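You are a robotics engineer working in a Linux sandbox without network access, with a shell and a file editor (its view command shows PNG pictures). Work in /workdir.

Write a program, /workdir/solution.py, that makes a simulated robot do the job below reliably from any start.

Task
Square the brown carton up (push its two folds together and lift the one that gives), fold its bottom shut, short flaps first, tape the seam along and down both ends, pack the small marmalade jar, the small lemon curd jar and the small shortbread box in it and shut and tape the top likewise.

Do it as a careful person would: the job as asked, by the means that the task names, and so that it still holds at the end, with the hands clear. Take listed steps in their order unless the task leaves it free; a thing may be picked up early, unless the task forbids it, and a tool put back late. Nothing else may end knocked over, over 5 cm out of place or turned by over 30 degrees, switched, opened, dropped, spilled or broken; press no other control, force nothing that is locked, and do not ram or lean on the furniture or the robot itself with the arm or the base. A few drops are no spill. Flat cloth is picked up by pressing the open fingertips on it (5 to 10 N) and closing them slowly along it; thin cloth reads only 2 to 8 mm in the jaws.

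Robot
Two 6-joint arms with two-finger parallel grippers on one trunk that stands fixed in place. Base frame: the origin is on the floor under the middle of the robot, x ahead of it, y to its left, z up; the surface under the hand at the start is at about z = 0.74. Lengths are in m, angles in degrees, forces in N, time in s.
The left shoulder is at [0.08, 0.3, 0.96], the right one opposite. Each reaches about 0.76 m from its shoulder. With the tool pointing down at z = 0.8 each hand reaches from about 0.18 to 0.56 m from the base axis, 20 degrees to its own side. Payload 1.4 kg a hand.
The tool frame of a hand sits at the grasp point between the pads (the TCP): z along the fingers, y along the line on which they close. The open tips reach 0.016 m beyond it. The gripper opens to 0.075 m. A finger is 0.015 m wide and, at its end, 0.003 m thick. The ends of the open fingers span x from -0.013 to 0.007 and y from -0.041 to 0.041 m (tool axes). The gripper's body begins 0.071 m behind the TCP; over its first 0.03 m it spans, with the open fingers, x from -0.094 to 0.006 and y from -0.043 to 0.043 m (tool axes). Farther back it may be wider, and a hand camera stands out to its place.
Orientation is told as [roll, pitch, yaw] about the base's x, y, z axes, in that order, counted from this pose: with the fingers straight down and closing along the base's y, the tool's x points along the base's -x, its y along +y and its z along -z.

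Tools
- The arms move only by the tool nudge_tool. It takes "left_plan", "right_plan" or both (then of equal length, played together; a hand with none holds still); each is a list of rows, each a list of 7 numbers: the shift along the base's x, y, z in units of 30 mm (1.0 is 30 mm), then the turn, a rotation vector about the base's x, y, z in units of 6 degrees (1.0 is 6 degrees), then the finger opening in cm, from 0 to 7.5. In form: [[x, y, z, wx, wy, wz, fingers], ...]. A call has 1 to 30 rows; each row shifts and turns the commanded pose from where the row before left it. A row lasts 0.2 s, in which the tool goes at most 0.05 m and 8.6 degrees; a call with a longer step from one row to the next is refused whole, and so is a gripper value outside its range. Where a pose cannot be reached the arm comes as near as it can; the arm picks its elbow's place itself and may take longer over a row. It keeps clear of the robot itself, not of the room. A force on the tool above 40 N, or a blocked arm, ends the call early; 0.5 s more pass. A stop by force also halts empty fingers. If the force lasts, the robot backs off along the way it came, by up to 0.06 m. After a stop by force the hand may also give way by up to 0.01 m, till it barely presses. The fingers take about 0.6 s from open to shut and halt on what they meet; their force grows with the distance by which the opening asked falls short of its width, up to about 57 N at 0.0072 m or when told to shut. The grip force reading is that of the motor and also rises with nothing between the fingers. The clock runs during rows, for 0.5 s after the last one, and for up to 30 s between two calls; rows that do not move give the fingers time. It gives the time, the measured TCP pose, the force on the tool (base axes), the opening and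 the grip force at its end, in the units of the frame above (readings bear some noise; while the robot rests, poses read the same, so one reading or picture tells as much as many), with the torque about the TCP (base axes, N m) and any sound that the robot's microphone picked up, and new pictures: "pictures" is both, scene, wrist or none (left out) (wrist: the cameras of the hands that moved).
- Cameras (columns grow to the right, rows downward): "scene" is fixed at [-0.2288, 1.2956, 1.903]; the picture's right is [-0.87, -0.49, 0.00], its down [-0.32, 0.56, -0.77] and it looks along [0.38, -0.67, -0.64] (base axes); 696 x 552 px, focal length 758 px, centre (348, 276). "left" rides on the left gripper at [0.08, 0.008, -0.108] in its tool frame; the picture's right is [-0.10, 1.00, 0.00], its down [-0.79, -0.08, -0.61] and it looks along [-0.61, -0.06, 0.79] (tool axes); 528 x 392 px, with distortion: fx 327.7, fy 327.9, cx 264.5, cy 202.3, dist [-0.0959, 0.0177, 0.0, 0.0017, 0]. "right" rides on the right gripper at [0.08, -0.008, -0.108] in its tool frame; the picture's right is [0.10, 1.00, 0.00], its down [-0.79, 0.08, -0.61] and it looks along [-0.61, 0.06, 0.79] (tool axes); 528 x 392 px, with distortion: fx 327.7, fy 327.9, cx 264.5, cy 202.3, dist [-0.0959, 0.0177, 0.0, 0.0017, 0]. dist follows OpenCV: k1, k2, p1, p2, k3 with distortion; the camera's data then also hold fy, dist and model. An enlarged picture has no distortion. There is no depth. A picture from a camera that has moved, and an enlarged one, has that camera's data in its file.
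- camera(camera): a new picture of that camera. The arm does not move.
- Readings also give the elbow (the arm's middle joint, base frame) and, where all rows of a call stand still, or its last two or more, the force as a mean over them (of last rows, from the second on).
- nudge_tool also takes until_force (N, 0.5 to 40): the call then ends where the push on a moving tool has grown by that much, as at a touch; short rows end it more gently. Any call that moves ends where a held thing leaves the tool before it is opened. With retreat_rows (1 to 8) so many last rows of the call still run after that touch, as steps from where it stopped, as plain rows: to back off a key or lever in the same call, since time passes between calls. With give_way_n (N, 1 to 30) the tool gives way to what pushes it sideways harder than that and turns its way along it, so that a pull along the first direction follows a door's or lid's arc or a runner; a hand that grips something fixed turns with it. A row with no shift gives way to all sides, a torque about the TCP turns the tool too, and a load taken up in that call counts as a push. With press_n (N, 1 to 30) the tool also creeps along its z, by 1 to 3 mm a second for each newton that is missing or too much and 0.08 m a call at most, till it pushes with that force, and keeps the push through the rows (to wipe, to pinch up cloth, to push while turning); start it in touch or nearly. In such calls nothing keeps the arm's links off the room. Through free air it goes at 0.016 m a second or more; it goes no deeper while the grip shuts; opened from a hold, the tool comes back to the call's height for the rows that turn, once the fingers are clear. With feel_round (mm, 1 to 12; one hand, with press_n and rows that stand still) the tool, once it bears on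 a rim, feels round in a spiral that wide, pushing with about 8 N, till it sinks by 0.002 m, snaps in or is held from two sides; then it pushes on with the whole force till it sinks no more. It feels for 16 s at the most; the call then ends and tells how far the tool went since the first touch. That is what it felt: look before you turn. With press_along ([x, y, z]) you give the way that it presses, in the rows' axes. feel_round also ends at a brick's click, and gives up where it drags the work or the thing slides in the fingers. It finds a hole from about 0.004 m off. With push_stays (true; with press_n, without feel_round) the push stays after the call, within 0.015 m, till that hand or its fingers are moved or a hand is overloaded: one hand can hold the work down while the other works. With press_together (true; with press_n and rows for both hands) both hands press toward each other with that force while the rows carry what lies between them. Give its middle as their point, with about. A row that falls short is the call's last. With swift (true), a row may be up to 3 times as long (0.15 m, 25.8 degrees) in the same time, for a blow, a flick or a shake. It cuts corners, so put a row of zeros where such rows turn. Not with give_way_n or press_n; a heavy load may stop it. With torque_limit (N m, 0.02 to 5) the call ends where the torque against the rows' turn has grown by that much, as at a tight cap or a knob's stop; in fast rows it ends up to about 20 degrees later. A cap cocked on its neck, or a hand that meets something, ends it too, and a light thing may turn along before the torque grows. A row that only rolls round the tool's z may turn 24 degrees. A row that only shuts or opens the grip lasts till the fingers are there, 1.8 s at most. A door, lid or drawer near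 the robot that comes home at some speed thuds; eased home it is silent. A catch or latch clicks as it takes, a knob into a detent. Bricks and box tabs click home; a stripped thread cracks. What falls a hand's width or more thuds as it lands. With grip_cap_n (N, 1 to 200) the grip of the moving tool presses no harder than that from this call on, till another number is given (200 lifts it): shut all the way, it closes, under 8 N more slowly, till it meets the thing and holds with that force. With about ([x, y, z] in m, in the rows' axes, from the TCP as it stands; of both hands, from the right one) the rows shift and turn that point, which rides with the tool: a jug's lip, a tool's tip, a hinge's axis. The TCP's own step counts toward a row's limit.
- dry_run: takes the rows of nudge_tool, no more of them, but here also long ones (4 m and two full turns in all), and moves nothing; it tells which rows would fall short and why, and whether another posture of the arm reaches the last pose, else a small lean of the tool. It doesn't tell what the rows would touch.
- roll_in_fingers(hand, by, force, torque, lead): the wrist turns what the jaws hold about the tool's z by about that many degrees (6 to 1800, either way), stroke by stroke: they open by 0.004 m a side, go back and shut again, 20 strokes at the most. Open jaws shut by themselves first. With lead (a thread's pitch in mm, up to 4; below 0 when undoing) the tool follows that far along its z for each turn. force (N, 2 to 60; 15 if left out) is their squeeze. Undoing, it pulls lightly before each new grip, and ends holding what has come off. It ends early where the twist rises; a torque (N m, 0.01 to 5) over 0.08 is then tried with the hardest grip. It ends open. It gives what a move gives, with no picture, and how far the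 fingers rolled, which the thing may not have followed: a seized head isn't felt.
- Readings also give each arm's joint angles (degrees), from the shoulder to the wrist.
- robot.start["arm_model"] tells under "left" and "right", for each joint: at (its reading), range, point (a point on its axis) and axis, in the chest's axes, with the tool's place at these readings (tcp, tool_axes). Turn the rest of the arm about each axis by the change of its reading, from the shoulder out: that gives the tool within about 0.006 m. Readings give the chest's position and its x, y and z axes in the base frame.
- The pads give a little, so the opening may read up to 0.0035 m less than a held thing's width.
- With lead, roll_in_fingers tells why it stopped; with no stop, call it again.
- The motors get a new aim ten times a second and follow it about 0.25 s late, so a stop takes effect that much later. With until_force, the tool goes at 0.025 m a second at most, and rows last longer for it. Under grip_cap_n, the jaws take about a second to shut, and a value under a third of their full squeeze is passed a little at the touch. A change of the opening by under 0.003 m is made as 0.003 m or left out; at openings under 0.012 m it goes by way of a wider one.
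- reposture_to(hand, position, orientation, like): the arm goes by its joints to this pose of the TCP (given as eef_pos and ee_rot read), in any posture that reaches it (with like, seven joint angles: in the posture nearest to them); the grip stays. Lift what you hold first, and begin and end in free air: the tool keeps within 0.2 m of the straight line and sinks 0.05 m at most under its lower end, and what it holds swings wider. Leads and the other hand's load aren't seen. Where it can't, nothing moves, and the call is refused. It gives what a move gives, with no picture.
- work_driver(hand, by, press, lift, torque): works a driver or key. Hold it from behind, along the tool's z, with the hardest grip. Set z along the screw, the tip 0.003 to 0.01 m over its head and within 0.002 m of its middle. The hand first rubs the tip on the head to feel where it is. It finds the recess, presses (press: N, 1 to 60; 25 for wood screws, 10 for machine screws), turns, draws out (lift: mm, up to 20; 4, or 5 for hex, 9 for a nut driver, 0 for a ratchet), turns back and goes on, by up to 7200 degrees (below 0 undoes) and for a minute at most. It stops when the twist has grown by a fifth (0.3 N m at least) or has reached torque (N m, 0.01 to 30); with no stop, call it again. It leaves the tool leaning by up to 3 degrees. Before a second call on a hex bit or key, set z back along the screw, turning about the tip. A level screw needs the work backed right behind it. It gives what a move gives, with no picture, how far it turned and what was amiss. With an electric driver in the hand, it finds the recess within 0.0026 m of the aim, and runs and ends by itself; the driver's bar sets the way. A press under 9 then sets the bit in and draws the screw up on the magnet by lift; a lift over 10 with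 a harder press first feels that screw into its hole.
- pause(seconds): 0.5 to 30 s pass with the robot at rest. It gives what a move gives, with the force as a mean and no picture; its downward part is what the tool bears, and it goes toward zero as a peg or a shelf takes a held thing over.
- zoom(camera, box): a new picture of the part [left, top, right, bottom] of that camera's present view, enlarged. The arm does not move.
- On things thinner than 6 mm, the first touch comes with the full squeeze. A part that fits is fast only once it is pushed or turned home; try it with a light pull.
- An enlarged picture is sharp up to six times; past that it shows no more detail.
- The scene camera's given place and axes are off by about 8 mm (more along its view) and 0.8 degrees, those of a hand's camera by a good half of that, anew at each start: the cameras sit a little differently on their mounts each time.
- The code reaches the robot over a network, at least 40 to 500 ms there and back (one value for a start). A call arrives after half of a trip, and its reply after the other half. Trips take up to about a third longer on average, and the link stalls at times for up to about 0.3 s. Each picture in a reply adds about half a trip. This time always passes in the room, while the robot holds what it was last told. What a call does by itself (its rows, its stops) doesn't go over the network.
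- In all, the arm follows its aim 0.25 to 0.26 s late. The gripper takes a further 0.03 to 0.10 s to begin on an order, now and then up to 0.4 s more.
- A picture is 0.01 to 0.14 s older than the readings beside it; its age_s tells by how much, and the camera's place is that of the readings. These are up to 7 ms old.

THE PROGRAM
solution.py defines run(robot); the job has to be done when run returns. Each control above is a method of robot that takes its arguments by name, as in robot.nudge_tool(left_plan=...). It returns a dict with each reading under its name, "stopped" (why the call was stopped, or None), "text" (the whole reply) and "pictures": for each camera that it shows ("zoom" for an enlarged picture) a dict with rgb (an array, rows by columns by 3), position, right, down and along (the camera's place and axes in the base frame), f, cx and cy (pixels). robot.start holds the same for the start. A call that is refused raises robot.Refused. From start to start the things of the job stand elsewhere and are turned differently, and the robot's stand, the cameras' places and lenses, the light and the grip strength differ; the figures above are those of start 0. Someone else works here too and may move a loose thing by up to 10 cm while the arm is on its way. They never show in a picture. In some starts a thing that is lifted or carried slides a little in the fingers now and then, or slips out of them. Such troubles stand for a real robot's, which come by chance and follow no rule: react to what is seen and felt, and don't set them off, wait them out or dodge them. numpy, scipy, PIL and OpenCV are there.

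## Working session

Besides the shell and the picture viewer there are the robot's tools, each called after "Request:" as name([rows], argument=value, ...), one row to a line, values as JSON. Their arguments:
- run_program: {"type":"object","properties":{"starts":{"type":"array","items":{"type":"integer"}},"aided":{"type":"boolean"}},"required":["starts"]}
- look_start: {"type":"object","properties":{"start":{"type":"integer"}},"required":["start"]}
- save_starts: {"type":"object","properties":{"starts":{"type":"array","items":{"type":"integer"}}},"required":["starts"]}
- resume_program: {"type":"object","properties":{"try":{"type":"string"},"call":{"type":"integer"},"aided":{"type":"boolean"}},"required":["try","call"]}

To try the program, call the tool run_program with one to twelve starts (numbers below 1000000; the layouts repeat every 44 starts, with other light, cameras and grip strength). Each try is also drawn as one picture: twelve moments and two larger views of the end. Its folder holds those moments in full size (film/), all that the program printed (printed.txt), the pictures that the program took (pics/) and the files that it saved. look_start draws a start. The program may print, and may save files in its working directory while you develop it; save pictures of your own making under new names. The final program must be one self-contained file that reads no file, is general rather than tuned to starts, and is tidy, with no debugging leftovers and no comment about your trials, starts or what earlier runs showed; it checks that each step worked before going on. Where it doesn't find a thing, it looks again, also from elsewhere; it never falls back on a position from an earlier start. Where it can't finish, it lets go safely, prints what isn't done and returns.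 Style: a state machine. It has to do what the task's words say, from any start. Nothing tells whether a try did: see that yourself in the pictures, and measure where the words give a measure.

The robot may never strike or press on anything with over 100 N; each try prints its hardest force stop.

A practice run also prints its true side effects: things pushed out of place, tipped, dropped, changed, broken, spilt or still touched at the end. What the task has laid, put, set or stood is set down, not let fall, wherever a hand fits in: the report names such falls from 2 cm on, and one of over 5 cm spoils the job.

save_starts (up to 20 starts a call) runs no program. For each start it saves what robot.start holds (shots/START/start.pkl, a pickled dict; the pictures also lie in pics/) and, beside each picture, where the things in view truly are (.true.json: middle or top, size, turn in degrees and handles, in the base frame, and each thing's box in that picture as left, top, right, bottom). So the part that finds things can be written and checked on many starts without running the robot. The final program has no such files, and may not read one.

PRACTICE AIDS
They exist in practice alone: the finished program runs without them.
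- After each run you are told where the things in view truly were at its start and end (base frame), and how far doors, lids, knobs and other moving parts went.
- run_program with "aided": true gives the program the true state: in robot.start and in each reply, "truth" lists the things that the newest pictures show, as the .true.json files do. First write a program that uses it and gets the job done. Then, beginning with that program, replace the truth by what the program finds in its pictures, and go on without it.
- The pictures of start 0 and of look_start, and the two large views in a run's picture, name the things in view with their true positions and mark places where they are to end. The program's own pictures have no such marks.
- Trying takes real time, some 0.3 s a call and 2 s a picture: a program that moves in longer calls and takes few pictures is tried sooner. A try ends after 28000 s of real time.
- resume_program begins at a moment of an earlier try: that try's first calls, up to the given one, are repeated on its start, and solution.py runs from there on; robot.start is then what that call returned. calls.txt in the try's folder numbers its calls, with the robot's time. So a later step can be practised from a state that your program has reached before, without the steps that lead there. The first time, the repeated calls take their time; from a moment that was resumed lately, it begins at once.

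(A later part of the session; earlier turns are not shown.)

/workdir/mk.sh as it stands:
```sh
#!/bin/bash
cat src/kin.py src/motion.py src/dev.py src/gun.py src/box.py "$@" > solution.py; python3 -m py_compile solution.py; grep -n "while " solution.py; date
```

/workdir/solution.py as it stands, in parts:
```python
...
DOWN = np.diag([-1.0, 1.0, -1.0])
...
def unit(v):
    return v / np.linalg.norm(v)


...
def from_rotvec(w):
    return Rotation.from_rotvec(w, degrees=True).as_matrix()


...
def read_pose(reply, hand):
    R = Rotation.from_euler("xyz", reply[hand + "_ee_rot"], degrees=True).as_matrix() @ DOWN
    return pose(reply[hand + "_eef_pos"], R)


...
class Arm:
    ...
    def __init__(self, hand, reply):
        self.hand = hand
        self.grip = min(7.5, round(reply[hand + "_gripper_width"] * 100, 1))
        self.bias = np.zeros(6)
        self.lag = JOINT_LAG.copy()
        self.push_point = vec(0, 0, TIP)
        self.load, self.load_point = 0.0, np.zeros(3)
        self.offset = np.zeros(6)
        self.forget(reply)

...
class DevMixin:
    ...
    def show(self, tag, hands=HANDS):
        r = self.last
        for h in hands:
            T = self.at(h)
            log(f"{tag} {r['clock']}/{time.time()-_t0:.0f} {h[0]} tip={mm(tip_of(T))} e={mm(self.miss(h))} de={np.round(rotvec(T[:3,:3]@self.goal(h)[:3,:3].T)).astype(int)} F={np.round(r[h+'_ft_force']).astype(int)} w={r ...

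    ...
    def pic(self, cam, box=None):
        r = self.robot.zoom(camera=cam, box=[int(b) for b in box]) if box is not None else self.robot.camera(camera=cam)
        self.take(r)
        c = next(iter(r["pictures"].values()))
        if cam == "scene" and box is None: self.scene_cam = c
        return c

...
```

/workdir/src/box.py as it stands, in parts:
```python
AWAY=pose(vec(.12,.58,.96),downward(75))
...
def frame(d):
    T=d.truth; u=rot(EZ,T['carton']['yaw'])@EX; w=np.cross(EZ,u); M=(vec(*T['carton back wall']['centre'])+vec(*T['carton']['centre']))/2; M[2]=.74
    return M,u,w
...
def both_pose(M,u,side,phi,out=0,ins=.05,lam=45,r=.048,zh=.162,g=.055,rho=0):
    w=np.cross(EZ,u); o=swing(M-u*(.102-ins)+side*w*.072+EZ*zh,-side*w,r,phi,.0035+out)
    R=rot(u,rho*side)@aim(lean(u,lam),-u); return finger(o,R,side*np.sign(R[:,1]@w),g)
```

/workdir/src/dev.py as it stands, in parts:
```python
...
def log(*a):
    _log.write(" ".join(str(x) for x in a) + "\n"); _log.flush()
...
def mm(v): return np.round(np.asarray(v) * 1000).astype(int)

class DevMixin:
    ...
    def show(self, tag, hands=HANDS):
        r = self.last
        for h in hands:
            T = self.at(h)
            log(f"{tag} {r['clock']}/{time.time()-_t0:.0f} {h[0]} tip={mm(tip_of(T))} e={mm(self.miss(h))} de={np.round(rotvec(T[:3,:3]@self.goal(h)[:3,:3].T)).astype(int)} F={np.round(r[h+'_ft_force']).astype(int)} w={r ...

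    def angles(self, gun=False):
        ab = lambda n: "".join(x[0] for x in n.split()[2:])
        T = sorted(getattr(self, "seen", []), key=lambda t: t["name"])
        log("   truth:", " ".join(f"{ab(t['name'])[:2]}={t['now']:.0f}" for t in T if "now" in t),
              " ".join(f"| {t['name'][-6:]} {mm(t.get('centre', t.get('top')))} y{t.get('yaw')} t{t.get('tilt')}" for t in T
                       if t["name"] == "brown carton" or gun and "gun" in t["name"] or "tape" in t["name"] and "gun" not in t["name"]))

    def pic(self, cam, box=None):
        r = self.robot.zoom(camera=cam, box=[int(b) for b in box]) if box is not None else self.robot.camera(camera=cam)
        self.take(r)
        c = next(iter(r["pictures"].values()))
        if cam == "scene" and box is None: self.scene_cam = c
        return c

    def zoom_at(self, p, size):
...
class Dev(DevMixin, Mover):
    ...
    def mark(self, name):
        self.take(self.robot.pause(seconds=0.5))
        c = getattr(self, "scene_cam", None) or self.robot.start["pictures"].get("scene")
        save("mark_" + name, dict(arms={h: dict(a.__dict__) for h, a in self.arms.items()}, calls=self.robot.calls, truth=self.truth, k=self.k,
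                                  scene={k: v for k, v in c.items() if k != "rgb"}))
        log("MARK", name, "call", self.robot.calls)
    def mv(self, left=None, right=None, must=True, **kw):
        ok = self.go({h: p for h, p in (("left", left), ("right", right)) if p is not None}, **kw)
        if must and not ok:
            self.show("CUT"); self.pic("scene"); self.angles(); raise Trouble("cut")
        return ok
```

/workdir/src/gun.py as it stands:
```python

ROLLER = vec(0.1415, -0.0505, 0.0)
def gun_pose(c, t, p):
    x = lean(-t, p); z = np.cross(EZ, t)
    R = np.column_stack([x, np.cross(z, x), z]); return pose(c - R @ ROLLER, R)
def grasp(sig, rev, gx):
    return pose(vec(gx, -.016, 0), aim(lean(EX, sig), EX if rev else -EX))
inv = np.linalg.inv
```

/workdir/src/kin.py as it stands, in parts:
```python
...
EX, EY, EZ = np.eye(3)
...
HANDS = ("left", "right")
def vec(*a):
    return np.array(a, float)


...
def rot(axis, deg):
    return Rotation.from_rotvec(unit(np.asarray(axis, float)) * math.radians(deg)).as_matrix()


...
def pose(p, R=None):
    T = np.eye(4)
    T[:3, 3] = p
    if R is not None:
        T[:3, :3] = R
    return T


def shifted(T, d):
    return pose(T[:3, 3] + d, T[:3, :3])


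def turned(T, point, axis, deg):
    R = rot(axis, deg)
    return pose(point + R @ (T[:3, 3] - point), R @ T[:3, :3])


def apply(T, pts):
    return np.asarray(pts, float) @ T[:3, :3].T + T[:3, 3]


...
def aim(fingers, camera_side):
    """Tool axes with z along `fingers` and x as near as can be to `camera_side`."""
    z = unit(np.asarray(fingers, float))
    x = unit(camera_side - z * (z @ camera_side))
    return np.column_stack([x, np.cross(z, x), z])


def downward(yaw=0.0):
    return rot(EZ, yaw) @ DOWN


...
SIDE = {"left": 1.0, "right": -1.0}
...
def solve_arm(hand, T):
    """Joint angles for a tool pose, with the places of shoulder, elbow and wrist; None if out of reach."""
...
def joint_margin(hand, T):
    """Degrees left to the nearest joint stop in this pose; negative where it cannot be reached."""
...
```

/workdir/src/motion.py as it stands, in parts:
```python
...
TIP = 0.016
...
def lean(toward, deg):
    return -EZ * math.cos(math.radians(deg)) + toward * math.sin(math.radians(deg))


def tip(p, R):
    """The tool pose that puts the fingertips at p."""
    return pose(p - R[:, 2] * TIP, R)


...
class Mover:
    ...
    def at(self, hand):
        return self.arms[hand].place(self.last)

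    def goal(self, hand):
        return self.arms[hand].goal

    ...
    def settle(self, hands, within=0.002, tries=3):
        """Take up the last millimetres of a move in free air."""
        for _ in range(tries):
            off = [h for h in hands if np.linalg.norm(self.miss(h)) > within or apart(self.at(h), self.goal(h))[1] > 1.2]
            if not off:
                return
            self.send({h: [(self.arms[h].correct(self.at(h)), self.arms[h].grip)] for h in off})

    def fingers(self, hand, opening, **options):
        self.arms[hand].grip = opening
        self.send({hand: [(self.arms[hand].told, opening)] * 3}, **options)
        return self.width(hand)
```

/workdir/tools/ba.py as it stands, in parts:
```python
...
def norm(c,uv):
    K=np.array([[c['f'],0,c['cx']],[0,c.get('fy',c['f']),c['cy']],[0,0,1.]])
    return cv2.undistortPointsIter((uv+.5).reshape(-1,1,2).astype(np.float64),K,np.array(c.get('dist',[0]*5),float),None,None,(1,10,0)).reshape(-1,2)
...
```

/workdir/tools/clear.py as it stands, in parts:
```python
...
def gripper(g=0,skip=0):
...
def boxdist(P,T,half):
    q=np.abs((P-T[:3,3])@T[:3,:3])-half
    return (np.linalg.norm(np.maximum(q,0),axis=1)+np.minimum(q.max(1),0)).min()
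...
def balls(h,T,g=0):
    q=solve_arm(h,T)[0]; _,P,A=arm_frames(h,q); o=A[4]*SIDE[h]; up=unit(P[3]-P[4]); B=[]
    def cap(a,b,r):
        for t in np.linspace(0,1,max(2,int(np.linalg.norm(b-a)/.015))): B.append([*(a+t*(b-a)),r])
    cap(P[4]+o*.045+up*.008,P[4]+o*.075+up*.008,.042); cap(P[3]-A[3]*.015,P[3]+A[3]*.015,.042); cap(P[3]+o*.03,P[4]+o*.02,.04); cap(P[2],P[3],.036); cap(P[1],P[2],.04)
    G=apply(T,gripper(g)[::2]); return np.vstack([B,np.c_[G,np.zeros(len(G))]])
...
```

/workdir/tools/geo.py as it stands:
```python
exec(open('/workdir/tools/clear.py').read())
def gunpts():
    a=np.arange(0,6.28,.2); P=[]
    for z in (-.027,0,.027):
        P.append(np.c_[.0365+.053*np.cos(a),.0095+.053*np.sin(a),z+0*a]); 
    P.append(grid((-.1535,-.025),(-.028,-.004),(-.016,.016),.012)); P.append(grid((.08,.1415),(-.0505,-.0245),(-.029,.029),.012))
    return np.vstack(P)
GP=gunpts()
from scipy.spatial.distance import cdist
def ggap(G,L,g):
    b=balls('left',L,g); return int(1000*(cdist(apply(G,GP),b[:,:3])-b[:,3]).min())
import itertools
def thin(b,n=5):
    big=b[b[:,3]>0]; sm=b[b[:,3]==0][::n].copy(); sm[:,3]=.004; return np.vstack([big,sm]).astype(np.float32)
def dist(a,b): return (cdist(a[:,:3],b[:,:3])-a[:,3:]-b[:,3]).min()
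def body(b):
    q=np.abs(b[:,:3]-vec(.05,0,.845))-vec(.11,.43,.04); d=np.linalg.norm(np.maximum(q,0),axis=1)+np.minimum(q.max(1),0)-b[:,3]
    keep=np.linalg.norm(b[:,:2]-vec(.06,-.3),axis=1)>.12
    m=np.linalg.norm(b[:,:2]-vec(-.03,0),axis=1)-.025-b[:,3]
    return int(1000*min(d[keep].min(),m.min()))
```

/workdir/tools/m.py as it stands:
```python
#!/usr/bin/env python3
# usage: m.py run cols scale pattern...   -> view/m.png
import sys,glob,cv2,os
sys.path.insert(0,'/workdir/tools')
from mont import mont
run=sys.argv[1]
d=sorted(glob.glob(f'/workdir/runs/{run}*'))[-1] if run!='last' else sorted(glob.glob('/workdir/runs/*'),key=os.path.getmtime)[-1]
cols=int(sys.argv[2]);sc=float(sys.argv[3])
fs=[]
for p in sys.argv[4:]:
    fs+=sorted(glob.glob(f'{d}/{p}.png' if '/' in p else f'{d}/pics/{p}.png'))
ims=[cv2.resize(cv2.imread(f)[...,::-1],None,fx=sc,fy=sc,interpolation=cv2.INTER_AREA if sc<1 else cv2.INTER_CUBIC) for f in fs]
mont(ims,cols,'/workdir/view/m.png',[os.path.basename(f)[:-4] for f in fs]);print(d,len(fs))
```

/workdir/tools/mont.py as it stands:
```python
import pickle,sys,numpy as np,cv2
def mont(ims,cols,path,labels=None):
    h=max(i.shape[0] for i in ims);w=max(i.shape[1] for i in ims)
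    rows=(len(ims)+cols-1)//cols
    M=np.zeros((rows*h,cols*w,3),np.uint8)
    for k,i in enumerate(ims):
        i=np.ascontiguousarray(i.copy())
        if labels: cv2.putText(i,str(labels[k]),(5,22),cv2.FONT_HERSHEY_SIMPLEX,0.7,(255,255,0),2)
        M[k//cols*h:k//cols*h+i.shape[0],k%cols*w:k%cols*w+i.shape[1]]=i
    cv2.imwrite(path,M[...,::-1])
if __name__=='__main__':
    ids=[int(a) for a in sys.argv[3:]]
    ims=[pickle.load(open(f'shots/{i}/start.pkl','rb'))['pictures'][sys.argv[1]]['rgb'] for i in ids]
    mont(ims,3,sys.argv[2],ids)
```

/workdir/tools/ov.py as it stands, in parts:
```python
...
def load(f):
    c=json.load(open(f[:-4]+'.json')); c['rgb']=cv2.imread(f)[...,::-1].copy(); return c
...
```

```bash
cd /workdir
cat > tools/steer.py <<'EOF'
exec(open('/workdir/tools/geo.py').read())
G0=gripper(0,.008)[::3]
def chk(h,M,a,rho,half,H,zc,psi,lam,roll):
    s=SIDE[h]; n=rot(EZ,a)@EX; n=n*vec(1,s,1); o=rot(EZ,psi)@EX*vec(1,s,1)
    T=tip(M+n*rho+EZ*zc,aim(lean(o,lam),-o)@rot(EZ,roll*s)); m=joint_margin(h,T)
    if m<0: return m,-99,-99
    P=apply(T,G0); c=boxdist(P,pose(M+EZ*H/2,np.c_[n,np.cross(EZ,n),EZ]),vec(rho,half,H/2))*1000
    return int(m),int(c),int(P[:,2].min()*1000-740)
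for H,zc in ((.164,.135),(.095,.07)):
 for M in (vec(.35,0,.74),vec(.39,0,.74)):
  print(H,M)
  for rho,half in ((.074,.104),(.104,.074)):
   for a in (45,60,90,135):
    best=[]
    for psi,lam,roll in itertools.product(range(-125,-35,10),(35,45,55,65),(-30,0,30)):
        m,c,z=chk('left',M,a,rho,half,H,zc,psi,lam,roll); best.append((min(m,c*5,z),psi,lam,roll,m,c))
    best.sort(reverse=True); print('  ',rho,a,best[:3])
EOF
time python3 tools/steer.py | tr -d "',"
```

```text
0.164 [0.35 0.   0.74]
   0.074 45 [(10 -105 65 -30 23 2) (5 -95 65 -30 24 1) (5 -115 65 -30 9 1)]
   0.074 60 [(10 -85 65 -30 29 2) (5 -95 65 -30 24 1) (5 -105 65 -30 23 1)]
   0.074 90 [(15 -95 65 30 20 3) (10 -55 65 -30 19 2) (5 -65 65 -30 24 1)]
   0.074 135 [(10 -75 65 30 13 2) (9 -65 65 30 9 2) (8 -45 65 30 8 2)]
   0.104 45 [(10 -105 65 -30 23 2) (5 -95 65 -30 23 1) (0 -85 65 -30 27 0)]
   0.104 60 [(10 -85 65 -30 26 2) (5 -95 65 -30 23 1) (5 -105 65 -30 23 1)]
   0.104 90 [(10 -55 65 -30 17 2) (7 -95 65 30 7 3) (5 -65 65 -30 23 1)]
   0.104 135 [(7 -75 65 30 7 2) (5 -55 65 -30 5 1) (5 -55 55 30 12 1)]
0.164 [0.39 0.   0.74]
   0.074 45 [(10 -105 65 -30 23 2) (5 -95 65 -30 24 1) (0 -85 65 -30 28 0)]
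   0.074 60 [(10 -85 65 -30 28 2) (5 -95 65 -30 24 1) (5 -105 65 -30 23 1)]
   0.074 90 [(15 -95 65 30 16 3) (10 -55 65 -30 27 2) (5 -65 65 -30 33 1)]
   0.074 135 [(14 -55 65 30 14 3) (10 -45 65 30 14 2) (10 -65 65 30 16 2)]
   0.104 45 [(10 -105 65 -30 14 2) (5 -95 65 -30 23 1) (0 -85 65 -30 27 0)]
   0.104 60 [(10 -85 65 -30 26 2) (5 -95 65 -30 23 1) (5 -105 65 -30 16 1)]
   0.104 90 [(10 -55 65 -30 26 2) (5 -65 65 -30 33 1) (5 -75 65 -30 31 1)]
   0.104 135 [(10 -65 65 30 10 2) (10 -75 65 30 15 2) (8 -45 65 30 8 2)]
0.095 [0.35 0.   0.74]
   0.074 45 [(10 -105 65 -30 23 2) (5 -95 65 -30 24 1) (5 -115 65 -30 19 1)]
   0.074 60 [(10 -85 65 -30 29 2) (5 -95 65 -30 24 1) (5 -105 65 -30 23 1)]
   0.074 90 [(15 -95 65 30 20 3) (10 -55 65 -30 16 2) (5 -65 65 -30 21 1)]
   0.074 135 [(9 -75 65 30 9 2) (6 -65 65 30 6 2) (5 -45 65 30 5 2)]
   0.104 45 [(10 -105 65 -30 23 2) (5 -95 65 -30 23 1) (5 -115 65 -30 8 1)]
   0.104 60 [(10 -85 65 -30 26 2) (5 -95 65 -30 23 1) (5 -105 65 -30 23 1)]
   0.104 90 [(10 -55 65 -30 14 2) (7 -95 65 30 7 3) (5 -65 65 -30 20 1)]
   0.104 135 [(5 -55 55 30 5 1) (5 -65 55 30 6 1) (5 -75 65 0 7 1)]
0.095 [0.39 0.   0.74]
   0.074 45 [(10 -105 65 -30 23 2) (5 -95 65 -30 24 1) (5 -115 65 -30 6 1)]
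   0.074 60 [(10 -85 65 -30 28 2) (5 -95 65 -30 24 1) (5 -105 65 -30 23 1)]
   0.074 90 [(15 -95 65 30 16 3) (10 -55 65 -30 25 2) (5 -65 65 -30 31 1)]
   0.074 135 [(11 -55 65 30 11 3) (10 -45 65 30 11 2) (10 -65 65 30 13 2)]
   0.104 45 [(10 -105 65 -30 23 2) (5 -95 65 -30 23 1) (0 -85 65 -30 27 0)]
   0.104 60 [(10 -85 65 -30 26 2) (5 -95 65 -30 23 1) (5 -105 65 -30 23 1)]
   0.104 90 [(10 -55 65 -30 23 2) (5 -65 65 -30 30 1) (5 -75 65 -30 31 1)]
   0.104 135 [(10 -75 65 30 11 2) (7 -65 65 30 7 2) (5 -45 65 0 5 1)]
real	0m2.391s
user	0m2.136s
sys	0m0.164s
```

```bash
cd /workdir && cat > tools/over.py <<'EOF'
exec(open('/workdir/tools/geo.py').read())
for x,z in ((.34,.80),(.34,.88),(.38,.80),(.38,.88)):
  for lam in (52,60):
    o=[]
    for th in (-45,-30,-15,0,30,45,60,75,90):
        u=-EY; T=tip(vec(x,.104,z),rot(EY,-th)@aim(lean(u,lam),-u)); m=joint_margin('left',T)
        if m<0: o.append(f'{th}:{int(m)}'); continue
        b=thin(balls('left',T,.05)); far=b[np.linalg.norm(b[:,:2]-vec(.06,.3),axis=1)>.0]; w=solve_arm('left',T)
        P=apply(T,gripper(.05)); o.append(f'{th}:{int(m)}/x{int(1000*min(P[:,0].min(),w[1][2][0]-.04,w[1][3][0]-.04))}/z{int(1000*P[:,2].min()-740)}')
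    print(x,z,lam,*o)
EOF
python3 tools/over.py
```

```text
0.34 0.8 52 -45:17/x316/z36 -30:31/x312/z41 -15:34/x301/z47 0:38/x276/z54 30:14/x176/z41 45:5/x138/z36 60:-27 75:-55 90:-69
0.34 0.8 60 -45:22/x303/z23 -30:24/x305/z24 -15:26/x299/z27 0:30/x275/z33 30:14/x182/z24 45:7/x147/z23 60:-27 75:-53 90:-66
0.34 0.88 52 -45:4/x316/z116 -30:23/x312/z121 -15:34/x301/z127 0:38/x276/z134 30:21/x176/z121 45:9/x138/z116 60:0 75:-30 90:-63
0.34 0.88 60 -45:10/x303/z103 -30:24/x305/z104 -15:26/x299/z107 0:30/x275/z113 30:19/x182/z104 45:8/x147/z103 60:0/x122/z105 75:-30 90:-59
0.38 0.8 52 -45:7/x356/z36 -30:30/x352/z41 -15:34/x341/z47 0:38/x318/z54 30:23/x216/z41 45:14/x177/z36 60:-11 75:-39 90:-56
0.38 0.8 60 -45:13/x343/z23 -30:24/x345/z24 -15:26/x339/z27 0:29/x317/z33 30:24/x223/z24 45:16/x187/z23 60:-11 75:-37 90:-53
0.38 0.88 52 -45:-4 -30:16/x352/z121 -15:34/x341/z127 0:38/x318/z134 30:29/x216/z121 45:17/x177/z116 60:8/x148/z112 75:-15 90:-46
0.38 0.88 60 -45:1/x343/z103 -30:22/x345/z104 -15:26/x339/z107 0:29/x317/z113 30:28/x223/z104 45:17/x187/z103 60:9/x161/z105 75:-14 90:-42
```

```bash
cd /workdir && cat > src/two.py <<'EOF'

HALF_L, HALF_W = .104, .074
HOME={h: pose(vec(.27,.40*SIDE[h],.95),downward(20*SIDE[h])) for h in HANDS}
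def azimuth(v): return math.degrees(math.atan2(v[1],v[0]))
def heading(a): return rot(EZ,a)@EX
def clamp_pose(h,c,n):
    s=SIDE[h]; a=azimuth(n*vec(1,s,1)); o=heading(s*np.interp(a,(45,90,135),(-105,-82,-64)))
    return tip(c,aim(lean(o,62),-o)@rot(EZ,s*np.interp(a,(45,135),(-30,30))))
def stroke(d,M,a,rho,M2,a2,H,zc,F=5,first=True):
    def S(M,a,out,z,f=0): return {h:(clamp_pose(h,M+heading(a)*SIDE[h]*(rho+out)+EZ*z,heading(a)*SIDE[h]),-heading(a)*SIDE[h]*f) for h in HANDS}
    def go(L,**k): return d.mv(left=[x['left'] for x in L],right=[x['right'] for x in L],**k)
    go([S(M,a,.02,H+.03),S(M,a,.018,zc)],grip=0,free=True,step=.04,deg=8)
    n=max(2,int(abs(a2-a)/12)+1)
    go([S(M,a,0,zc),S(M,a,0,zc,F)],step=.01,rest=1); d.show('clamp')
    go([S(M+(M2-M)*k,a+(a2-a)*k,0,zc,F) for k in np.arange(1,n+1)/n],step=.015,deg=6); d.show('turned')
    go([S(M2,a2,.003,zc),S(M2,a2,.018,zc),S(M2,a2,.02,H+.03)],step=.02)
def roll_pose(h,c,u,th,out=0,lam=54):
    s=SIDE[h]; return tip(c-s*u*(HALF_L+out),rot(u,th)@aim(lean(s*u,lam),-s*u))
def roll(d,u,cs,th0=42,F=7):
    """cs: list of (centre, fraction of the quarter turn)"""
    def S(c,k,out=0,f=0,dz=0): return {h:(shifted(roll_pose(h,c,u,th0-90*k,out),EZ*dz),SIDE[h]*u*f) for h in HANDS}
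    def go(L,**k): return d.mv(left=[x['left'] for x in L],right=[x['right'] for x in L],**k)
    c0,c1=cs[0][0],cs[-1][0]
    go([S(c0,.45,.04,0,.02),S(c0,0,.02)],grip=5.5,free=True,step=.04,deg=8); d.settle(HANDS,.004,1)
    go([S(c0,0),S(c0,0,0,F)],step=.01,rest=1); d.show('clamp')
    go([S(c,k,0,F) for c,k in cs[1:]],step=.012,deg=5); d.show('rolled'); d.zoom_at(c1,.45); d.angles()
    go([S(c1,1,.003),S(c1,1,.025),S(c1,.5,.04,0,.02)],step=.02,deg=8)
def strip(d,M,u,H,V):
    t=-u; w=np.cross(EZ,u); B=np.c_[t,w,EZ]
    def look(tag):
        d.show(tag,['right']); G=d.at('right')@inv(V); log('   roller',mm((apply(G,ROLLER)-M)@B),'p',round(math.degrees(math.asin(-G[:3,0]@t))))
    P=lambda s,z,p,f=0*EZ: (gun_pose(M+t*s+EZ*(H+z-.007),t,p)@V,f)
    d.mv(right=P(-.14,-.049,5)); d.settle(['right'])
    d.mv(right=[P(-.116,-.049,5),P(-.112,-.049,5,t*5)],step=.006,rest=1); look('touch')
    d.mv(right=[P(-.112,-.009,8,t*5)],step=.006); look('up')
    d.mv(right=[P(-.112,.006,12,t*3),P(-.10,.012,20,t*1.5-EZ*3),P(-.08,.012,25,t*1-EZ*5),P(-.06,.012,30,t*1-EZ*6)],step=.006); look('-60')
    G=d.goal('left'); d.mv(left=[G,shifted(G,EZ*.03+t*.03),shifted(G,EZ*.08+t*.16),AWAY],step=.04,deg=8)
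    d.mv(right=[P(0,.012,40,-EZ*6),P(.09,.012,45,-EZ*6)],step=.008); look('end')
    d.mv(right=[P(.115,.012,45,-EZ*2),P(.127,-.025,45)],step=.008); look('drop')
    for p in (25,10,-5):
        d.mv(right=[P(.127,-.025,p)]); look(p)
        if 'snap' in d.last['text']: break
    d.mv(right=[P(.15,0,15),P(.15,.07,15),P(-.1,.09,15),P(-.25,.06,5)],step=.04,deg=8)
def hold(d,M,u,H):
    T=both_pose(M,u,1,90,r=.05,g=.046,ins=.04,lam=52,zh=H-.002)
    d.mv(left=[shifted(T,EZ*.06-u*.04),shifted(T,EZ*.02)],grip=4.6,step=.04,deg=8,free=True); d.mv(left=[(T,-EZ*2),(T,-EZ*14)],step=.01)
def gun_down(d,G,V):
    a=d.arms['right']; d.mv(right=[shifted(G@V,EZ*.14),shifted(G@V,EZ*.02)],step=.03,deg=7); d.mv(right=G@V,step=.008); a.load=0; a.push_point=vec(0,0,TIP); d.mv(right=G@V); d.fingers('right',6); d.mv(right=shifted(G@V,EZ*.1))
def gun_up(d,G,V):
    a=d.arms['right']; d.mv(right=[shifted(G@V,EZ*.12),shifted(G@V,EZ*.04)],grip=6,step=.04,deg=8,free=True); d.settle(['right']); d.mv(right=G@V,step=.015); d.fingers('right',0)
    a.load=4.5; a.load_point=apply(inv(V),vec(-.02,0,0)); a.push_point=apply(inv(V),ROLLER); d.mv(right=shifted(G@V,EZ*.14),step=.02)
def frame2(d):
    T=d.truth; c=vec(*T['carton']['centre']); m=vec(*T['carton inside']['top']) if 'carton inside' in T else None
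    u=heading(T['carton']['yaw']); w=np.cross(EZ,u); M=vec(m[0],m[1],.74)
    return (M,u) if u[1]<0 else (M,-u)
EOF
sed -i 's#src/box.py "$@"#src/box.py src/two.py "$@"#' mk.sh
cat > exp/s1.py <<'EOF'
def run(robot):
    d=Dev(robot,('049','near')); M,u,w=frame(d); V=d.k['V']; H=.164
    def look(): d.zoom_at(M+EZ*.12,.5); d.angles(1); log(frame2(d))
    strip(d,M,u,H,V); G=pose(vec(.42,-.40,.769),rot(EZ,180)); gun_down(d,G,V); d.pic('scene'); look(); d.mark('one')
    d.mv(left=HOME['left'],step=.045,deg=8)
    M,u=frame2(d); a=azimuth(-u); C=vec(.37,0,.74)
    stroke(d,M,a,HALF_L,C,44,H,.135); look(); M,u=frame2(d); a=45+(azimuth(u)-45+30)%90-30+90; log('a',a)
    stroke(d,M,a,HALF_W,C,44,H,.135); look(); M,u=frame2(d); a=azimuth(-u); log('a',a)
    stroke(d,M,a,HALF_L,vec(.37,-.03,.74),108,H,.135); look(); M,u=frame2(d); d.mark('round')
    g=d.truth['red tape gun']; G=pose(vec(*g['centre']),rot(EZ,g['yaw'])); V=grasp(0,1,-.045); d.k['V']=V
    gun_up(d,G,V); hold(d,M,u,H); t=-u
    d.mv(right=gun_pose(M-t*.22+EZ*(H+.04),t,5)@V,step=.035,deg=7)
    strip(d,M,u,H,V); look(); gun_down(d,G,V); d.mv(left=HOME['left'],step=.045,deg=8); look(); d.mark('two')
    M,u=frame2(d); stroke(d,M,azimuth(-u),HALF_L,vec(.38,0,.74),90,H,.135); look(); M,u=frame2(d); w=np.cross(EZ,u)
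    roll(d,u,[(M+EZ*.118,0),(M+EZ*.14,.1),(M+EZ*.148,.35),(M+EZ*.135-w*.01,.65),(M+EZ*.095-w*.02,.92),(M+EZ*.072-w*.02,1)]); look(); d.mark('side')
    M=M-w*.02
    roll(d,u,[(M+EZ*.074,0),(M+EZ*.095,.1),(M+EZ*.10,.4),(M+EZ*.09,.75),(M+EZ*.065,.95),(M+EZ*.046,1)]); look(); d.mark('upright')
EOF
./mk.sh exp/s1.py
```

```text
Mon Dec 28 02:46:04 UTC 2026
```

Request:
resume_program(try="049_start17", call=132, aided=true)

```text
start 17: the program crashed; ended at 242 s after 13 calls; force stops 0; side effects: gr tape gun is still touched; picture: runs/053_start17/film.png
truly, at the start (base frame, m): brown carton middle [0.421, 0.073, 0.742], turned -95.0 degrees; small marmalade jar middle [0.397, 0.376, 0.771], turned 36.0 degrees; brown carton inside top [0.382, 0.076, 0.813], turned -95.0 degrees; small lemon curd jar middle [0.524, 0.442, 0.771], turned 104.0 degrees; small shortbread box middle [0.574, -0.13, 0.76], turned 68.0 degrees; brown carton back bottom flap middle [0.329, -0.06, 0.751], turned to 0.0 degrees (shut 90.0, open 0.0); brown carton left bottom flap middle [0.346, 0.109, 0.748], turned to 0.0 degrees (shut 90.0, open 0.0); brown carton back wall middle [0.41, -0.067, 0.751], turned to 178.0 degrees (shut 90.0, open 0.0); brown carton front bottom flap middle [0.34, 0.079, 0.742], turned to 0.0 degrees (shut 90.0, open 0.0); brown carton left wall middle [0.424, 0.103, 0.748], turned to 2.0 degrees (shut 90.0, open 0.0); brown carton back top flap middle [0.491, -0.073, 0.751], turned to 0.0 degrees (shut 90.0, open 0.0); brown carton left top flap middle [0.501, 0.097, 0.748], turned to 0.0 degrees (shut 90.0, open 0.0); brown carton front top flap middle [0.502, 0.066, 0.742], turned to 0.0 degrees (shut 90.0, open 0.0); red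 tape gun middle [0.532, -0.289, 0.769], turned 3.0 degrees
truly, at the end (base frame, m): brown carton middle [0.319, -0.086, 0.856], turned -69.0 degrees; small marmalade jar middle [0.397, 0.376, 0.771], turned 36.0 degrees; brown carton inside top [0.385, -0.06, 0.896], turned -69.0 degrees; small lemon curd jar middle [0.524, 0.442, 0.771], turned 104.0 degrees; small shortbread box middle [0.574, -0.13, 0.76], turned 68.0 degrees; red tape gun middle [0.479, -0.33, 1.107], turned -83.0 degrees; brown carton front bottom flap middle [0.352, -0.073, 0.902], turned to 90.2 degrees (shut 90.0, open 0.0); brown carton back bottom flap middle [0.42, -0.051, 0.902], turned to 90.2 degrees (shut 90.0, open 0.0); brown carton back wall middle [0.454, -0.037, 0.856], turned to 91.7 degrees (shut 90.0, open 0.0); brown carton left bottom flap middle [0.361, -0.001, 0.898], turned to 90.2 degrees (shut 90.0, open 0.0)
truly, parts that move: brown carton back bottom flap turns from 90 (shut) to 0 (open) degrees: 0 at the start, 0 to 90.2 on the way, 90.2 at the end; brown carton left bottom flap turns from 90 (shut) to 0 (open) degrees: 0 at the start, 0 to 90.2 on the way, 90.2 at the end; brown carton back wall turns from 90 (shut) to 0 (open) degrees: 178 at the start, 91.7 to 178 on the way, 91.7 at the end; brown carton front bottom flap turns from 90 (shut) to 0 (open) degrees: 0 at the start, 0 to 90.3 on the way, 90.2 at the end; brown carton left wall turns from 90 (shut) to 0 (open) degrees: 2 at the start, 2 to 88.3 on the way, 88.3 at the end; brown carton back top flap turns from 90 (shut) to 0 (open) degrees: 0 at the start, -0.3 to 0.3 on the way, 0.3 at the end; brown carton left top flap turns from 90 (shut) to 0 (open) degrees: 0 at the start, 0 to 0 on the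 way, 0 at the end; brown carton front top flap turns from 90 (shut) to 0 (open) degrees: 0 at the start, 0 to 2.7 on the way, 1.4 at the end
Traceback (most recent call last):
  File "solution.py", line 559, in run
    strip(d,M,u,H,V); G=pose(vec(.42,-.40,.769),rot(EZ,180)); gun_down(d,G,V); d.pic('scene'); look(); d.mark('one')
                                                              ~~~~~~~~^^^^^^^
  File "solution.py", line 548, in gun_down
    a=d.arms['right']; d.mv(right=[shifted(G@V,EZ*.14),shifted(G@V,EZ*.02)],step=.03,deg=7); d.mv(right=G@V,step=.008); a.load=0; a.push_point=vec(0,0,TIP); d.mv(right=G@V); d.fingers('right',6); d.mv(right=shifted(G@V,EZ*.1))
                       ~~~~^^^^^^^^^^^^^^^^^^^^^^^^^^^^^^^^^^^^^^^^^^^^^^^^^^^^^^^^^^^^^^^^
  File "solution.py", line 416, in mv
    ok = self.go({h: p for h, p in (("left", left), ("right", right)) if p is not None}, **kw)
  File "solution.py", line 312, in go
    self.arms[h].joints(T)
    ~~~~~~~~~~~~~~~~~~~^^^
  File "solution.py", line 207, in joints
    raise Trouble(f"the {self.hand} hand cannot reach {np.round(T[:3, 3], 3)}")
<run_path>.Trouble: the right hand cannot reach [ 0.465 -0.384  0.909]
```

```bash
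cd /workdir && ./L; python3 tools/m.py last 4 0.5 '*_zoom' '*_scene'
```

```text
   >> 209.4 None ['heard: rip']
touch 209.4/12 r tip=[ 440 -169 1037] e=[-1  1  5] de=[ 1 -1  0] F=[10 -4 -1] w=21.8
   roller [-107    3  113] p 4
   >> 211.4 None ['heard: rip']
up 211.4/17 r tip=[ 436 -157 1073] e=[-2  5 -1] de=[1 0 0] F=[  5  -5 -11] w=21.8
   roller [-102    1  147] p 7
   >> 217.2 None ['heard: rip, rip']
-60 217.2/32 r tip=[ 396  -40 1085] e=[0 7 1] de=[3 0 1] F=[-2 -7 -2] w=21.8
   roller [-46   5 167] p 27
   >> 231.3 None ['heard: rip, rip, rip, rip']
end 231.3/65 r tip=[ 331  133 1065] e=[ 1 -2  3] de=[ 2  0 -1] F=[  1 -10  -2] w=21.8
   roller [ 94   1 168] p 43
drop 233.8/70 r tip=[ 318  173 1038] e=[ 1  3 13] de=[ 5  0 -1] F=[0 0 0] w=21.8
   roller [142   5 137] p 41
25 235.3/73 r tip=[ 341  122 1058] e=[4 7 6] de=[ 2 -1 -1] F=[ 1 12 -2] w=21.8
   roller [138   9 136] p 23
10 236.6/76 r tip=[ 357   72 1064] e=[3 3 7] de=[ 1  0 -1] F=[ 3 10  0] w=21.8
   roller [133   6 139] p 9
   >> 238.0 None ['heard: snap']
-5 238.0/79 r tip=[ 371   27 1055] e=[1 3 5] de=[1 0 0] F=[ 3  8 -1] w=21.8
   roller [132   3 137] p -6
Traceback (most recent call last):
  File "/workdir/tools/m.py", line 13, in <module>
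    mont(ims,cols,'/workdir/view/m.png',[os.path.basename(f)[:-4] for f in fs]);print(d,len(fs))
    ~~~~^^^^^^^^^^^^^^^^^^^^^^^^^^^^^^^^^^^^^^^^^^^^^^^^^^^^^^^^^^^^^^^^^^^^^^^
  File "/workdir/tools/mont.py", line 3, in mont
    h=max(i.shape[0] for i in ims);w=max(i.shape[1] for i in ims)
ValueError: max() iterable argument is empty
```

View /workdir/view/m.png

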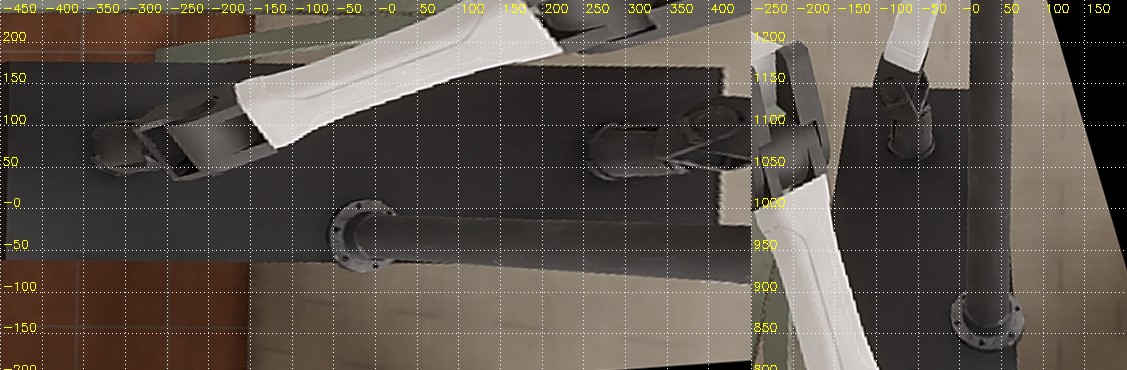

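```bash
cd /workdir && cat > tools/fake.py <<'EOF'
"""offline kinematic check: python3 tools/fake.py  (runs solution.py on an ideal robot)"""
import sys,os,pickle,glob,re,runpy
exec(open('/workdir/tools/geo.py').read())
os.makedirs('/tmp/fake',exist_ok=True); os.chdir('/tmp/fake')
src=open('/workdir/solution.py').read()
class Fake:
    class Refused(Exception): pass
    def __init__(s,T,W):
        s.T,s.W,s.t=T,W,0.; s.start=s.reply(); s.start['pictures']={'scene':s.pic()}
    def pic(s): return dict(position=vec(0,1.2,1.9),right=-EX,down=-EY,along=unit(vec(.3,-.7,-.7)),f=758,cx=348,cy=276)
    def reply(s,**k):
        r=dict(clock=round(s.t,1),stopped=None,text='',pictures={},**k)
        for h in HANDS:
            r[h+'_eef_pos']=s.T[h][:3,3]; r[h+'_ee_rot']=Rotation.from_matrix(s.T[h][:3,:3]@DOWN.T).as_euler('xyz',degrees=True); r[h+'_ft_force']=np.zeros(3); r[h+'_gripper_width']=max(s.W[h],.0025)
        return r
    def nudge_tool(s,left_plan=None,right_plan=None,**k):
        P={h:p for h,p in (('left',left_plan),('right',right_plan)) if p}; m={h:99 for h in P}; g=b=zz=999
        for i in range(len(next(iter(P.values())))):
            for h,p in P.items():
                r=np.array(p[i]); s.T[h]=pose(s.T[h][:3,3]+r[:3]*.03,from_rotvec(r[3:6]*6)@s.T[h][:3,:3]); s.W[h]=r[6]/100; m[h]=min(m[h],joint_margin(h,s.T[h]))
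            s.t+=.2
            if i%2==0 or i==len(p)-1:
                if all(solve_arm(h,s.T[h]) for h in HANDS):
                    B={h:thin(balls(h,s.T[h],s.W[h])) for h in HANDS}; g=min(g,int(1000*dist(B['left'],B['right'])))
                    for h in P: b=min(b,body(B[h]*vec(1,-SIDE[h],1,1))); zz=min(zz,int(1000*(B[h][:,2]-B[h][:,3]).min())-740)
        s.t+=.7
        if min(m.values())<4 or g<25 or b<8 or '-v' in sys.argv:
            f=sys._getframe(); L=[]
            while f:
                if f.f_code.co_filename.endswith('solution.py') and f.f_code.co_name not in ('send','go','mv','g','move','<lambda>'): L.append(f'{f.f_code.co_name}:{f.f_lineno}')
                f=f.f_back
            print(f't={s.t:.0f}',{h[0]:int(v) for h,v in m.items()},'gap',g,'body',b,'z',zz,*L[:3])
        return s.reply()
    def pause(s,seconds): return s.reply()
    def camera(s,camera): r=s.reply(); r['pictures']={camera:s.pic()}; return r
    def zoom(s,camera,box): return s.camera('zoom')
m=re.search(r"Dev\(robot,\('(\d+)','(\w+)'\)\)",src)
if m:
    k=pickle.load(open(sorted(glob.glob(f'/workdir/runs/{m[1]}*/mark_{m[2]}.pkl'))[-1],'rb')); T={h:k['arms'][h]['told'] for h in HANDS}; W={h:k['arms'][h]['grip']/100 for h in HANDS}
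else: T={h:pose(vec(.27,.3*SIDE[h],.96),DOWN) for h in HANDS}; W={h:.075 for h in HANDS}
R=Fake(T,W); R.fake=True; runpy.run_path('/workdir/solution.py')['run'](R); print('end t',round(R.t))
EOF
python3 - <<'EOF'
import re
s=open('/workdir/src/two.py').read()
s=s.replace("def frame2(d):\n","def frame2(d,M=None,a=None):\n    if hasattr(d.robot._r,'fake'): return (M,-heading(a))\n")
s=s.replace("P(.127,-.025,45)],step=.008)","P(.116,-.035,45)],step=.008)").replace("d.mv(right=[P(.127,-.025,p)])","d.mv(right=[P(.121,-.035,p)])")
open('/workdir/src/two.py','w').write(s)
EOF
cat > exp/s1.py <<'EOF'
def run(robot):
    d=Dev(robot,('049','near')); M,u,w=frame(d); V=d.k['V']; H=.164
    def look(): d.zoom_at(M+EZ*.12,.5); d.angles(1)
    strip(d,M,u,H,V); G=pose(vec(.35,-.40,.769),rot(EZ,180)); gun_down(d,G,V); d.mv(left=HOME['left'],right=HOME['right'],step=.045,deg=8); d.pic('scene'); look(); d.mark('one')
    M,u=frame2(d,M,110); a=azimuth(-u); C=vec(.37,0,.74)
    stroke(d,M,a,HALF_L,C,44,H,.135); look(); M,u=frame2(d,C,44); a=45+(azimuth(u)-45+30)%90-30+90; log('a',a)
    stroke(d,M,a,HALF_W,C,44,H,.135); look(); M,u=frame2(d,C,134); a=azimuth(-u); log('a',a)
    stroke(d,M,a,HALF_L,vec(.37,-.03,.74),108,H,.135); d.mv(left=HOME['left'],right=HOME['right'],step=.045,deg=8); look(); M,u=frame2(d,vec(.37,-.03,.74),108); d.pic('scene'); d.pic('right'); d.mark('round')
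    g=d.truth['red tape gun']; log(g)
    if not hasattr(robot,'fake'): G=pose(vec(*g['centre']),rot(EZ,g['yaw']))
    V=grasp(0,1,-.045); d.k['V']=V
    gun_up(d,G,V); hold(d,M,u,H); t=-u
    d.mv(right=gun_pose(M-t*.22+EZ*(H+.04),t,5)@V,step=.035,deg=7)
    strip(d,M,u,H,V); look(); gun_down(d,G,V); d.mv(left=HOME['left'],right=HOME['right'],step=.045,deg=8); look(); d.mark('two')
    M,u=frame2(d,M,108); stroke(d,M,azimuth(-u),HALF_L,vec(.38,0,.74),90,H,.135); look(); M,u=frame2(d,vec(.38,0,.74),90); w=np.cross(EZ,u)
    roll(d,u,[(M+EZ*.118,0),(M+EZ*.14,.1),(M+EZ*.148,.35),(M+EZ*.135-w*.01,.65),(M+EZ*.095-w*.02,.92),(M+EZ*.072-w*.02,1)]); look(); d.mark('side')
    M=M-w*.02
    roll(d,u,[(M+EZ*.074,0),(M+EZ*.095,.1),(M+EZ*.10,.4),(M+EZ*.09,.75),(M+EZ*.065,.95),(M+EZ*.046,1)]); look(); d.mark('upright')
EOF
./mk.sh exp/s1.py; python3 tools/fake.py 2>&1 | tail -30
```

```text
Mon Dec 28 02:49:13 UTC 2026
t=43 {'r': 0} gap 542 body 121 z 36 gun_down:548 run:560
t=62 {'l': 0, 'r': 6} gap 183 body 48 z 112 stroke:516 run:562
t=75 {'l': 8, 'r': 2} gap 138 body 52 z 111 stroke:512 run:564
t=176 {'l': 1, 'r': 1} gap 168 body 108 z 49 roll:527 run:572
end t 189
```

```bash
cd /workdir && python3 - <<'EOF'
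s=open('/workdir/tools/fake.py').read()
s=s.replace("m[h]=min(m[h],joint_margin(h,s.T[h]))","mj=joint_margin(h,s.T[h]); m[h]=min(m[h],mj)\n                if mj<4 and mj==m[h] and solve_arm(h,s.T[h]): s.note=f'row {i}/{len(p)} {h[0]} q={solve_arm(h,s.T[h])[0].round().astype(int)}'")
s=s.replace("*L[:3])","*L[:3],getattr(s,'note','')); s.note=''")
open('/workdir/tools/fake.py','w').write(s)
s=open('/workdir/src/two.py').read()
s=s.replace("(-105,-82,-64)","(-98,-80,-64)").replace("d.mv(right=[shifted(G@V,EZ*.14),shifted(G@V,EZ*.02)]","d.mv(right=[turned(shifted(G@V,EZ*.15),(G@V)[:3,3]+EZ*.15,EY,-20),shifted(G@V,EZ*.03)]").replace("d.mv(right=shifted(G@V,EZ*.1))","d.mv(right=shifted(G@V,EZ*.06))")
open('/workdir/src/two.py','w').write(s)
EOF
./mk.sh exp/s1.py; python3 tools/fake.py 2>&1 | tail -30
```

```text
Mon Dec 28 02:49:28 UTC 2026
t=174 {'l': 1, 'r': 1} gap 166 body 108 z 50 roll:527 run:572 row 4/12 r q=[  7  57  77  86  33 -81]
end t 187
```

```bash
cd /workdir && sed -i 's/th0=42/th0=45/; s/lam=54/lam=57/' src/two.py && ./mk.sh exp/s1.py; python3 tools/fake.py 2>&1 | tail -30
```

```text
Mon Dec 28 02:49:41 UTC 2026
end t 187
```

Request:
resume_program(try="049_start17", call=132, aided=true)

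```text
start 17: the program crashed; ended at 392 s after 88 calls; force stops 1, the hardest at 46 N; side effects: gr carton is still touched; picture: runs/054_start17/film.png
truly, at the start (base frame, m): brown carton middle [0.421, 0.073, 0.742], turned -95.0 degrees; small marmalade jar middle [0.397, 0.376, 0.771], turned 36.0 degrees; brown carton inside top [0.382, 0.076, 0.813], turned -95.0 degrees; small lemon curd jar middle [0.524, 0.442, 0.771], turned 104.0 degrees; small shortbread box middle [0.574, -0.13, 0.76], turned 68.0 degrees; brown carton back bottom flap middle [0.329, -0.06, 0.751], turned to 0.0 degrees (shut 90.0, open 0.0); brown carton left bottom flap middle [0.346, 0.109, 0.748], turned to 0.0 degrees (shut 90.0, open 0.0); brown carton back wall middle [0.41, -0.067, 0.751], turned to 178.0 degrees (shut 90.0, open 0.0); brown carton front bottom flap middle [0.34, 0.079, 0.742], turned to 0.0 degrees (shut 90.0, open 0.0); brown carton left wall middle [0.424, 0.103, 0.748], turned to 2.0 degrees (shut 90.0, open 0.0); brown carton back top flap middle [0.491, -0.073, 0.751], turned to 0.0 degrees (shut 90.0, open 0.0); brown carton left top flap middle [0.501, 0.097, 0.748], turned to 0.0 degrees (shut 90.0, open 0.0); brown carton front top flap middle [0.502, 0.066, 0.742], turned to 0.0 degrees (shut 90.0, open 0.0); red tape gun middle [0.532, -0.289, 0.769], turned 3.0 degrees
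truly, at the end (base frame, m): brown carton middle [0.322, 0.154, 0.885], turned -72.0 degrees; small marmalade jar middle [0.397, 0.376, 0.771], turned 36.0 degrees; brown carton inside top [0.36, 0.166, 0.814], turned -72.0 degrees; small lemon curd jar middle [0.524, 0.442, 0.771], turned 104.0 degrees; small shortbread box middle [0.574, -0.13, 0.76], turned 68.0 degrees; brown carton front bottom flap middle [0.366, 0.167, 0.85], turned to 90.0 degrees (shut 90.0, open 0.0); brown carton right wall middle [0.354, 0.055, 0.814], turned to 88.6 degrees (shut 90.0, open 0.0); brown carton front top flap middle [0.245, 0.129, 0.885], turned to -0.1 degrees (shut 90.0, open 0.0); brown carton right top flap middle [0.28, 0.032, 0.814], turned to 1.0 degrees (shut 90.0, open 0.0); brown carton back bottom flap middle [0.367, 0.164, 0.777], turned to 89.6 degrees (shut 90.0, open 0.0); brown carton left bottom flap middle [0.343, 0.228, 0.814], turned to 89.7 degrees (shut 90.0, open 0.0); brown carton back wall middle [0.323, 0.151, 0.742], turned to 91.4 degrees (shut 90.0, open 0.0); brown carton left wall middle [0.292, 0.249, 0.813], turned to 88.6 degrees (shut 90.0, open 0.0); brown carton back top flap middle [0.246, 0.126, 0.745], turned to 5.6 degrees (shut 90.0, open 0.0); brown carton left top flap middle [0.219, 0.225, 0.813], turned to 1.4 degrees (shut 90.0, open 0.0); red tape gun middle [0.356, -0.405, 0.769], turned 178.0 degrees
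truly, parts that move: brown carton back bottom flap turns from 90 (shut) to 0 (open) degrees: 0 at the start, 0 to 90.2 on the way, 89.6 at the end; brown carton left bottom flap turns from 90 (shut) to 0 (open) degrees: 0 at the start, 0 to 90.2 on the way, 89.7 at the end; brown carton back wall turns from 90 (shut) to 0 (open) degrees: 178 at the start, 91.4 to 178 on the way, 91.4 at the end; brown carton front bottom flap turns from 90 (shut) to 0 (open) degrees: 0 at the start, 0 to 90.3 on the way, 90 at the end; brown carton left wall turns from 90 (shut) to 0 (open) degrees: 2 at the start, 2 to 88.6 on the way, 88.6 at the end; brown carton back top flap turns from 90 (shut) to 0 (open) degrees: 0 at the start, -0.3 to 17.3 on the way, 5.6 at the end; brown carton left top flap turns from 90 (shut) to 0 (open) degrees: 0 at the start, 0 to 2.5 on the way, 1.4 at the end; brown carton front top flap turns from 90 (shut) to 0 (open) degrees: 0 at the start, -0.5 to 9.6 on the way, -0.1 at the end
Traceback (most recent call last):
  File "solution.py", line 574, in run
    roll(d,u,[(M+EZ*.074,0),(M+EZ*.095,.1),(M+EZ*.10,.4),(M+EZ*.09,.75),(M+EZ*.065,.95),(M+EZ*.046,1)]); look(); d.mark('upright')
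    ~~~~^^^^^^^^^^^^^^^^^^^^^^^^^^^^^^^^^^^^^^^^^^^^^^^^^^^^^^^^^^^^^^^^^^^^^^^^^^^^^^^^^^^^^^^^^^^^^^^
  File "solution.py", line 524, in roll
    go([S(c0,.45,.04,0,.02),S(c0,0,.02)],grip=5.5,free=True,step=.04,deg=8); d.settle(HANDS,.004,1)
    ~~^^^^^^^^^^^^^^^^^^^^^^^^^^^^^^^^^^^^^^^^^^^^^^^^^^^^^^^^^^^^^^^^^^^^^
  File "solution.py", line 522, in go
    def go(L,**k): return d.mv(left=[x['left'] for x in L],right=[x['right'] for x in L],**k)
                          ~~~~^^^^^^^^^^^^^^^^^^^^^^^^^^^^^^^^^^^^^^^^^^^^^^^^^^^^^^^^^^^^^^^
  File "solution.py", line 418, in mv
    self.show("CUT"); self.pic("scene"); self.angles(); raise Trouble("cut")
                                                        ^^^^^^^^^^^^^^^^^^^^
<run_path>.Trouble: cut
```

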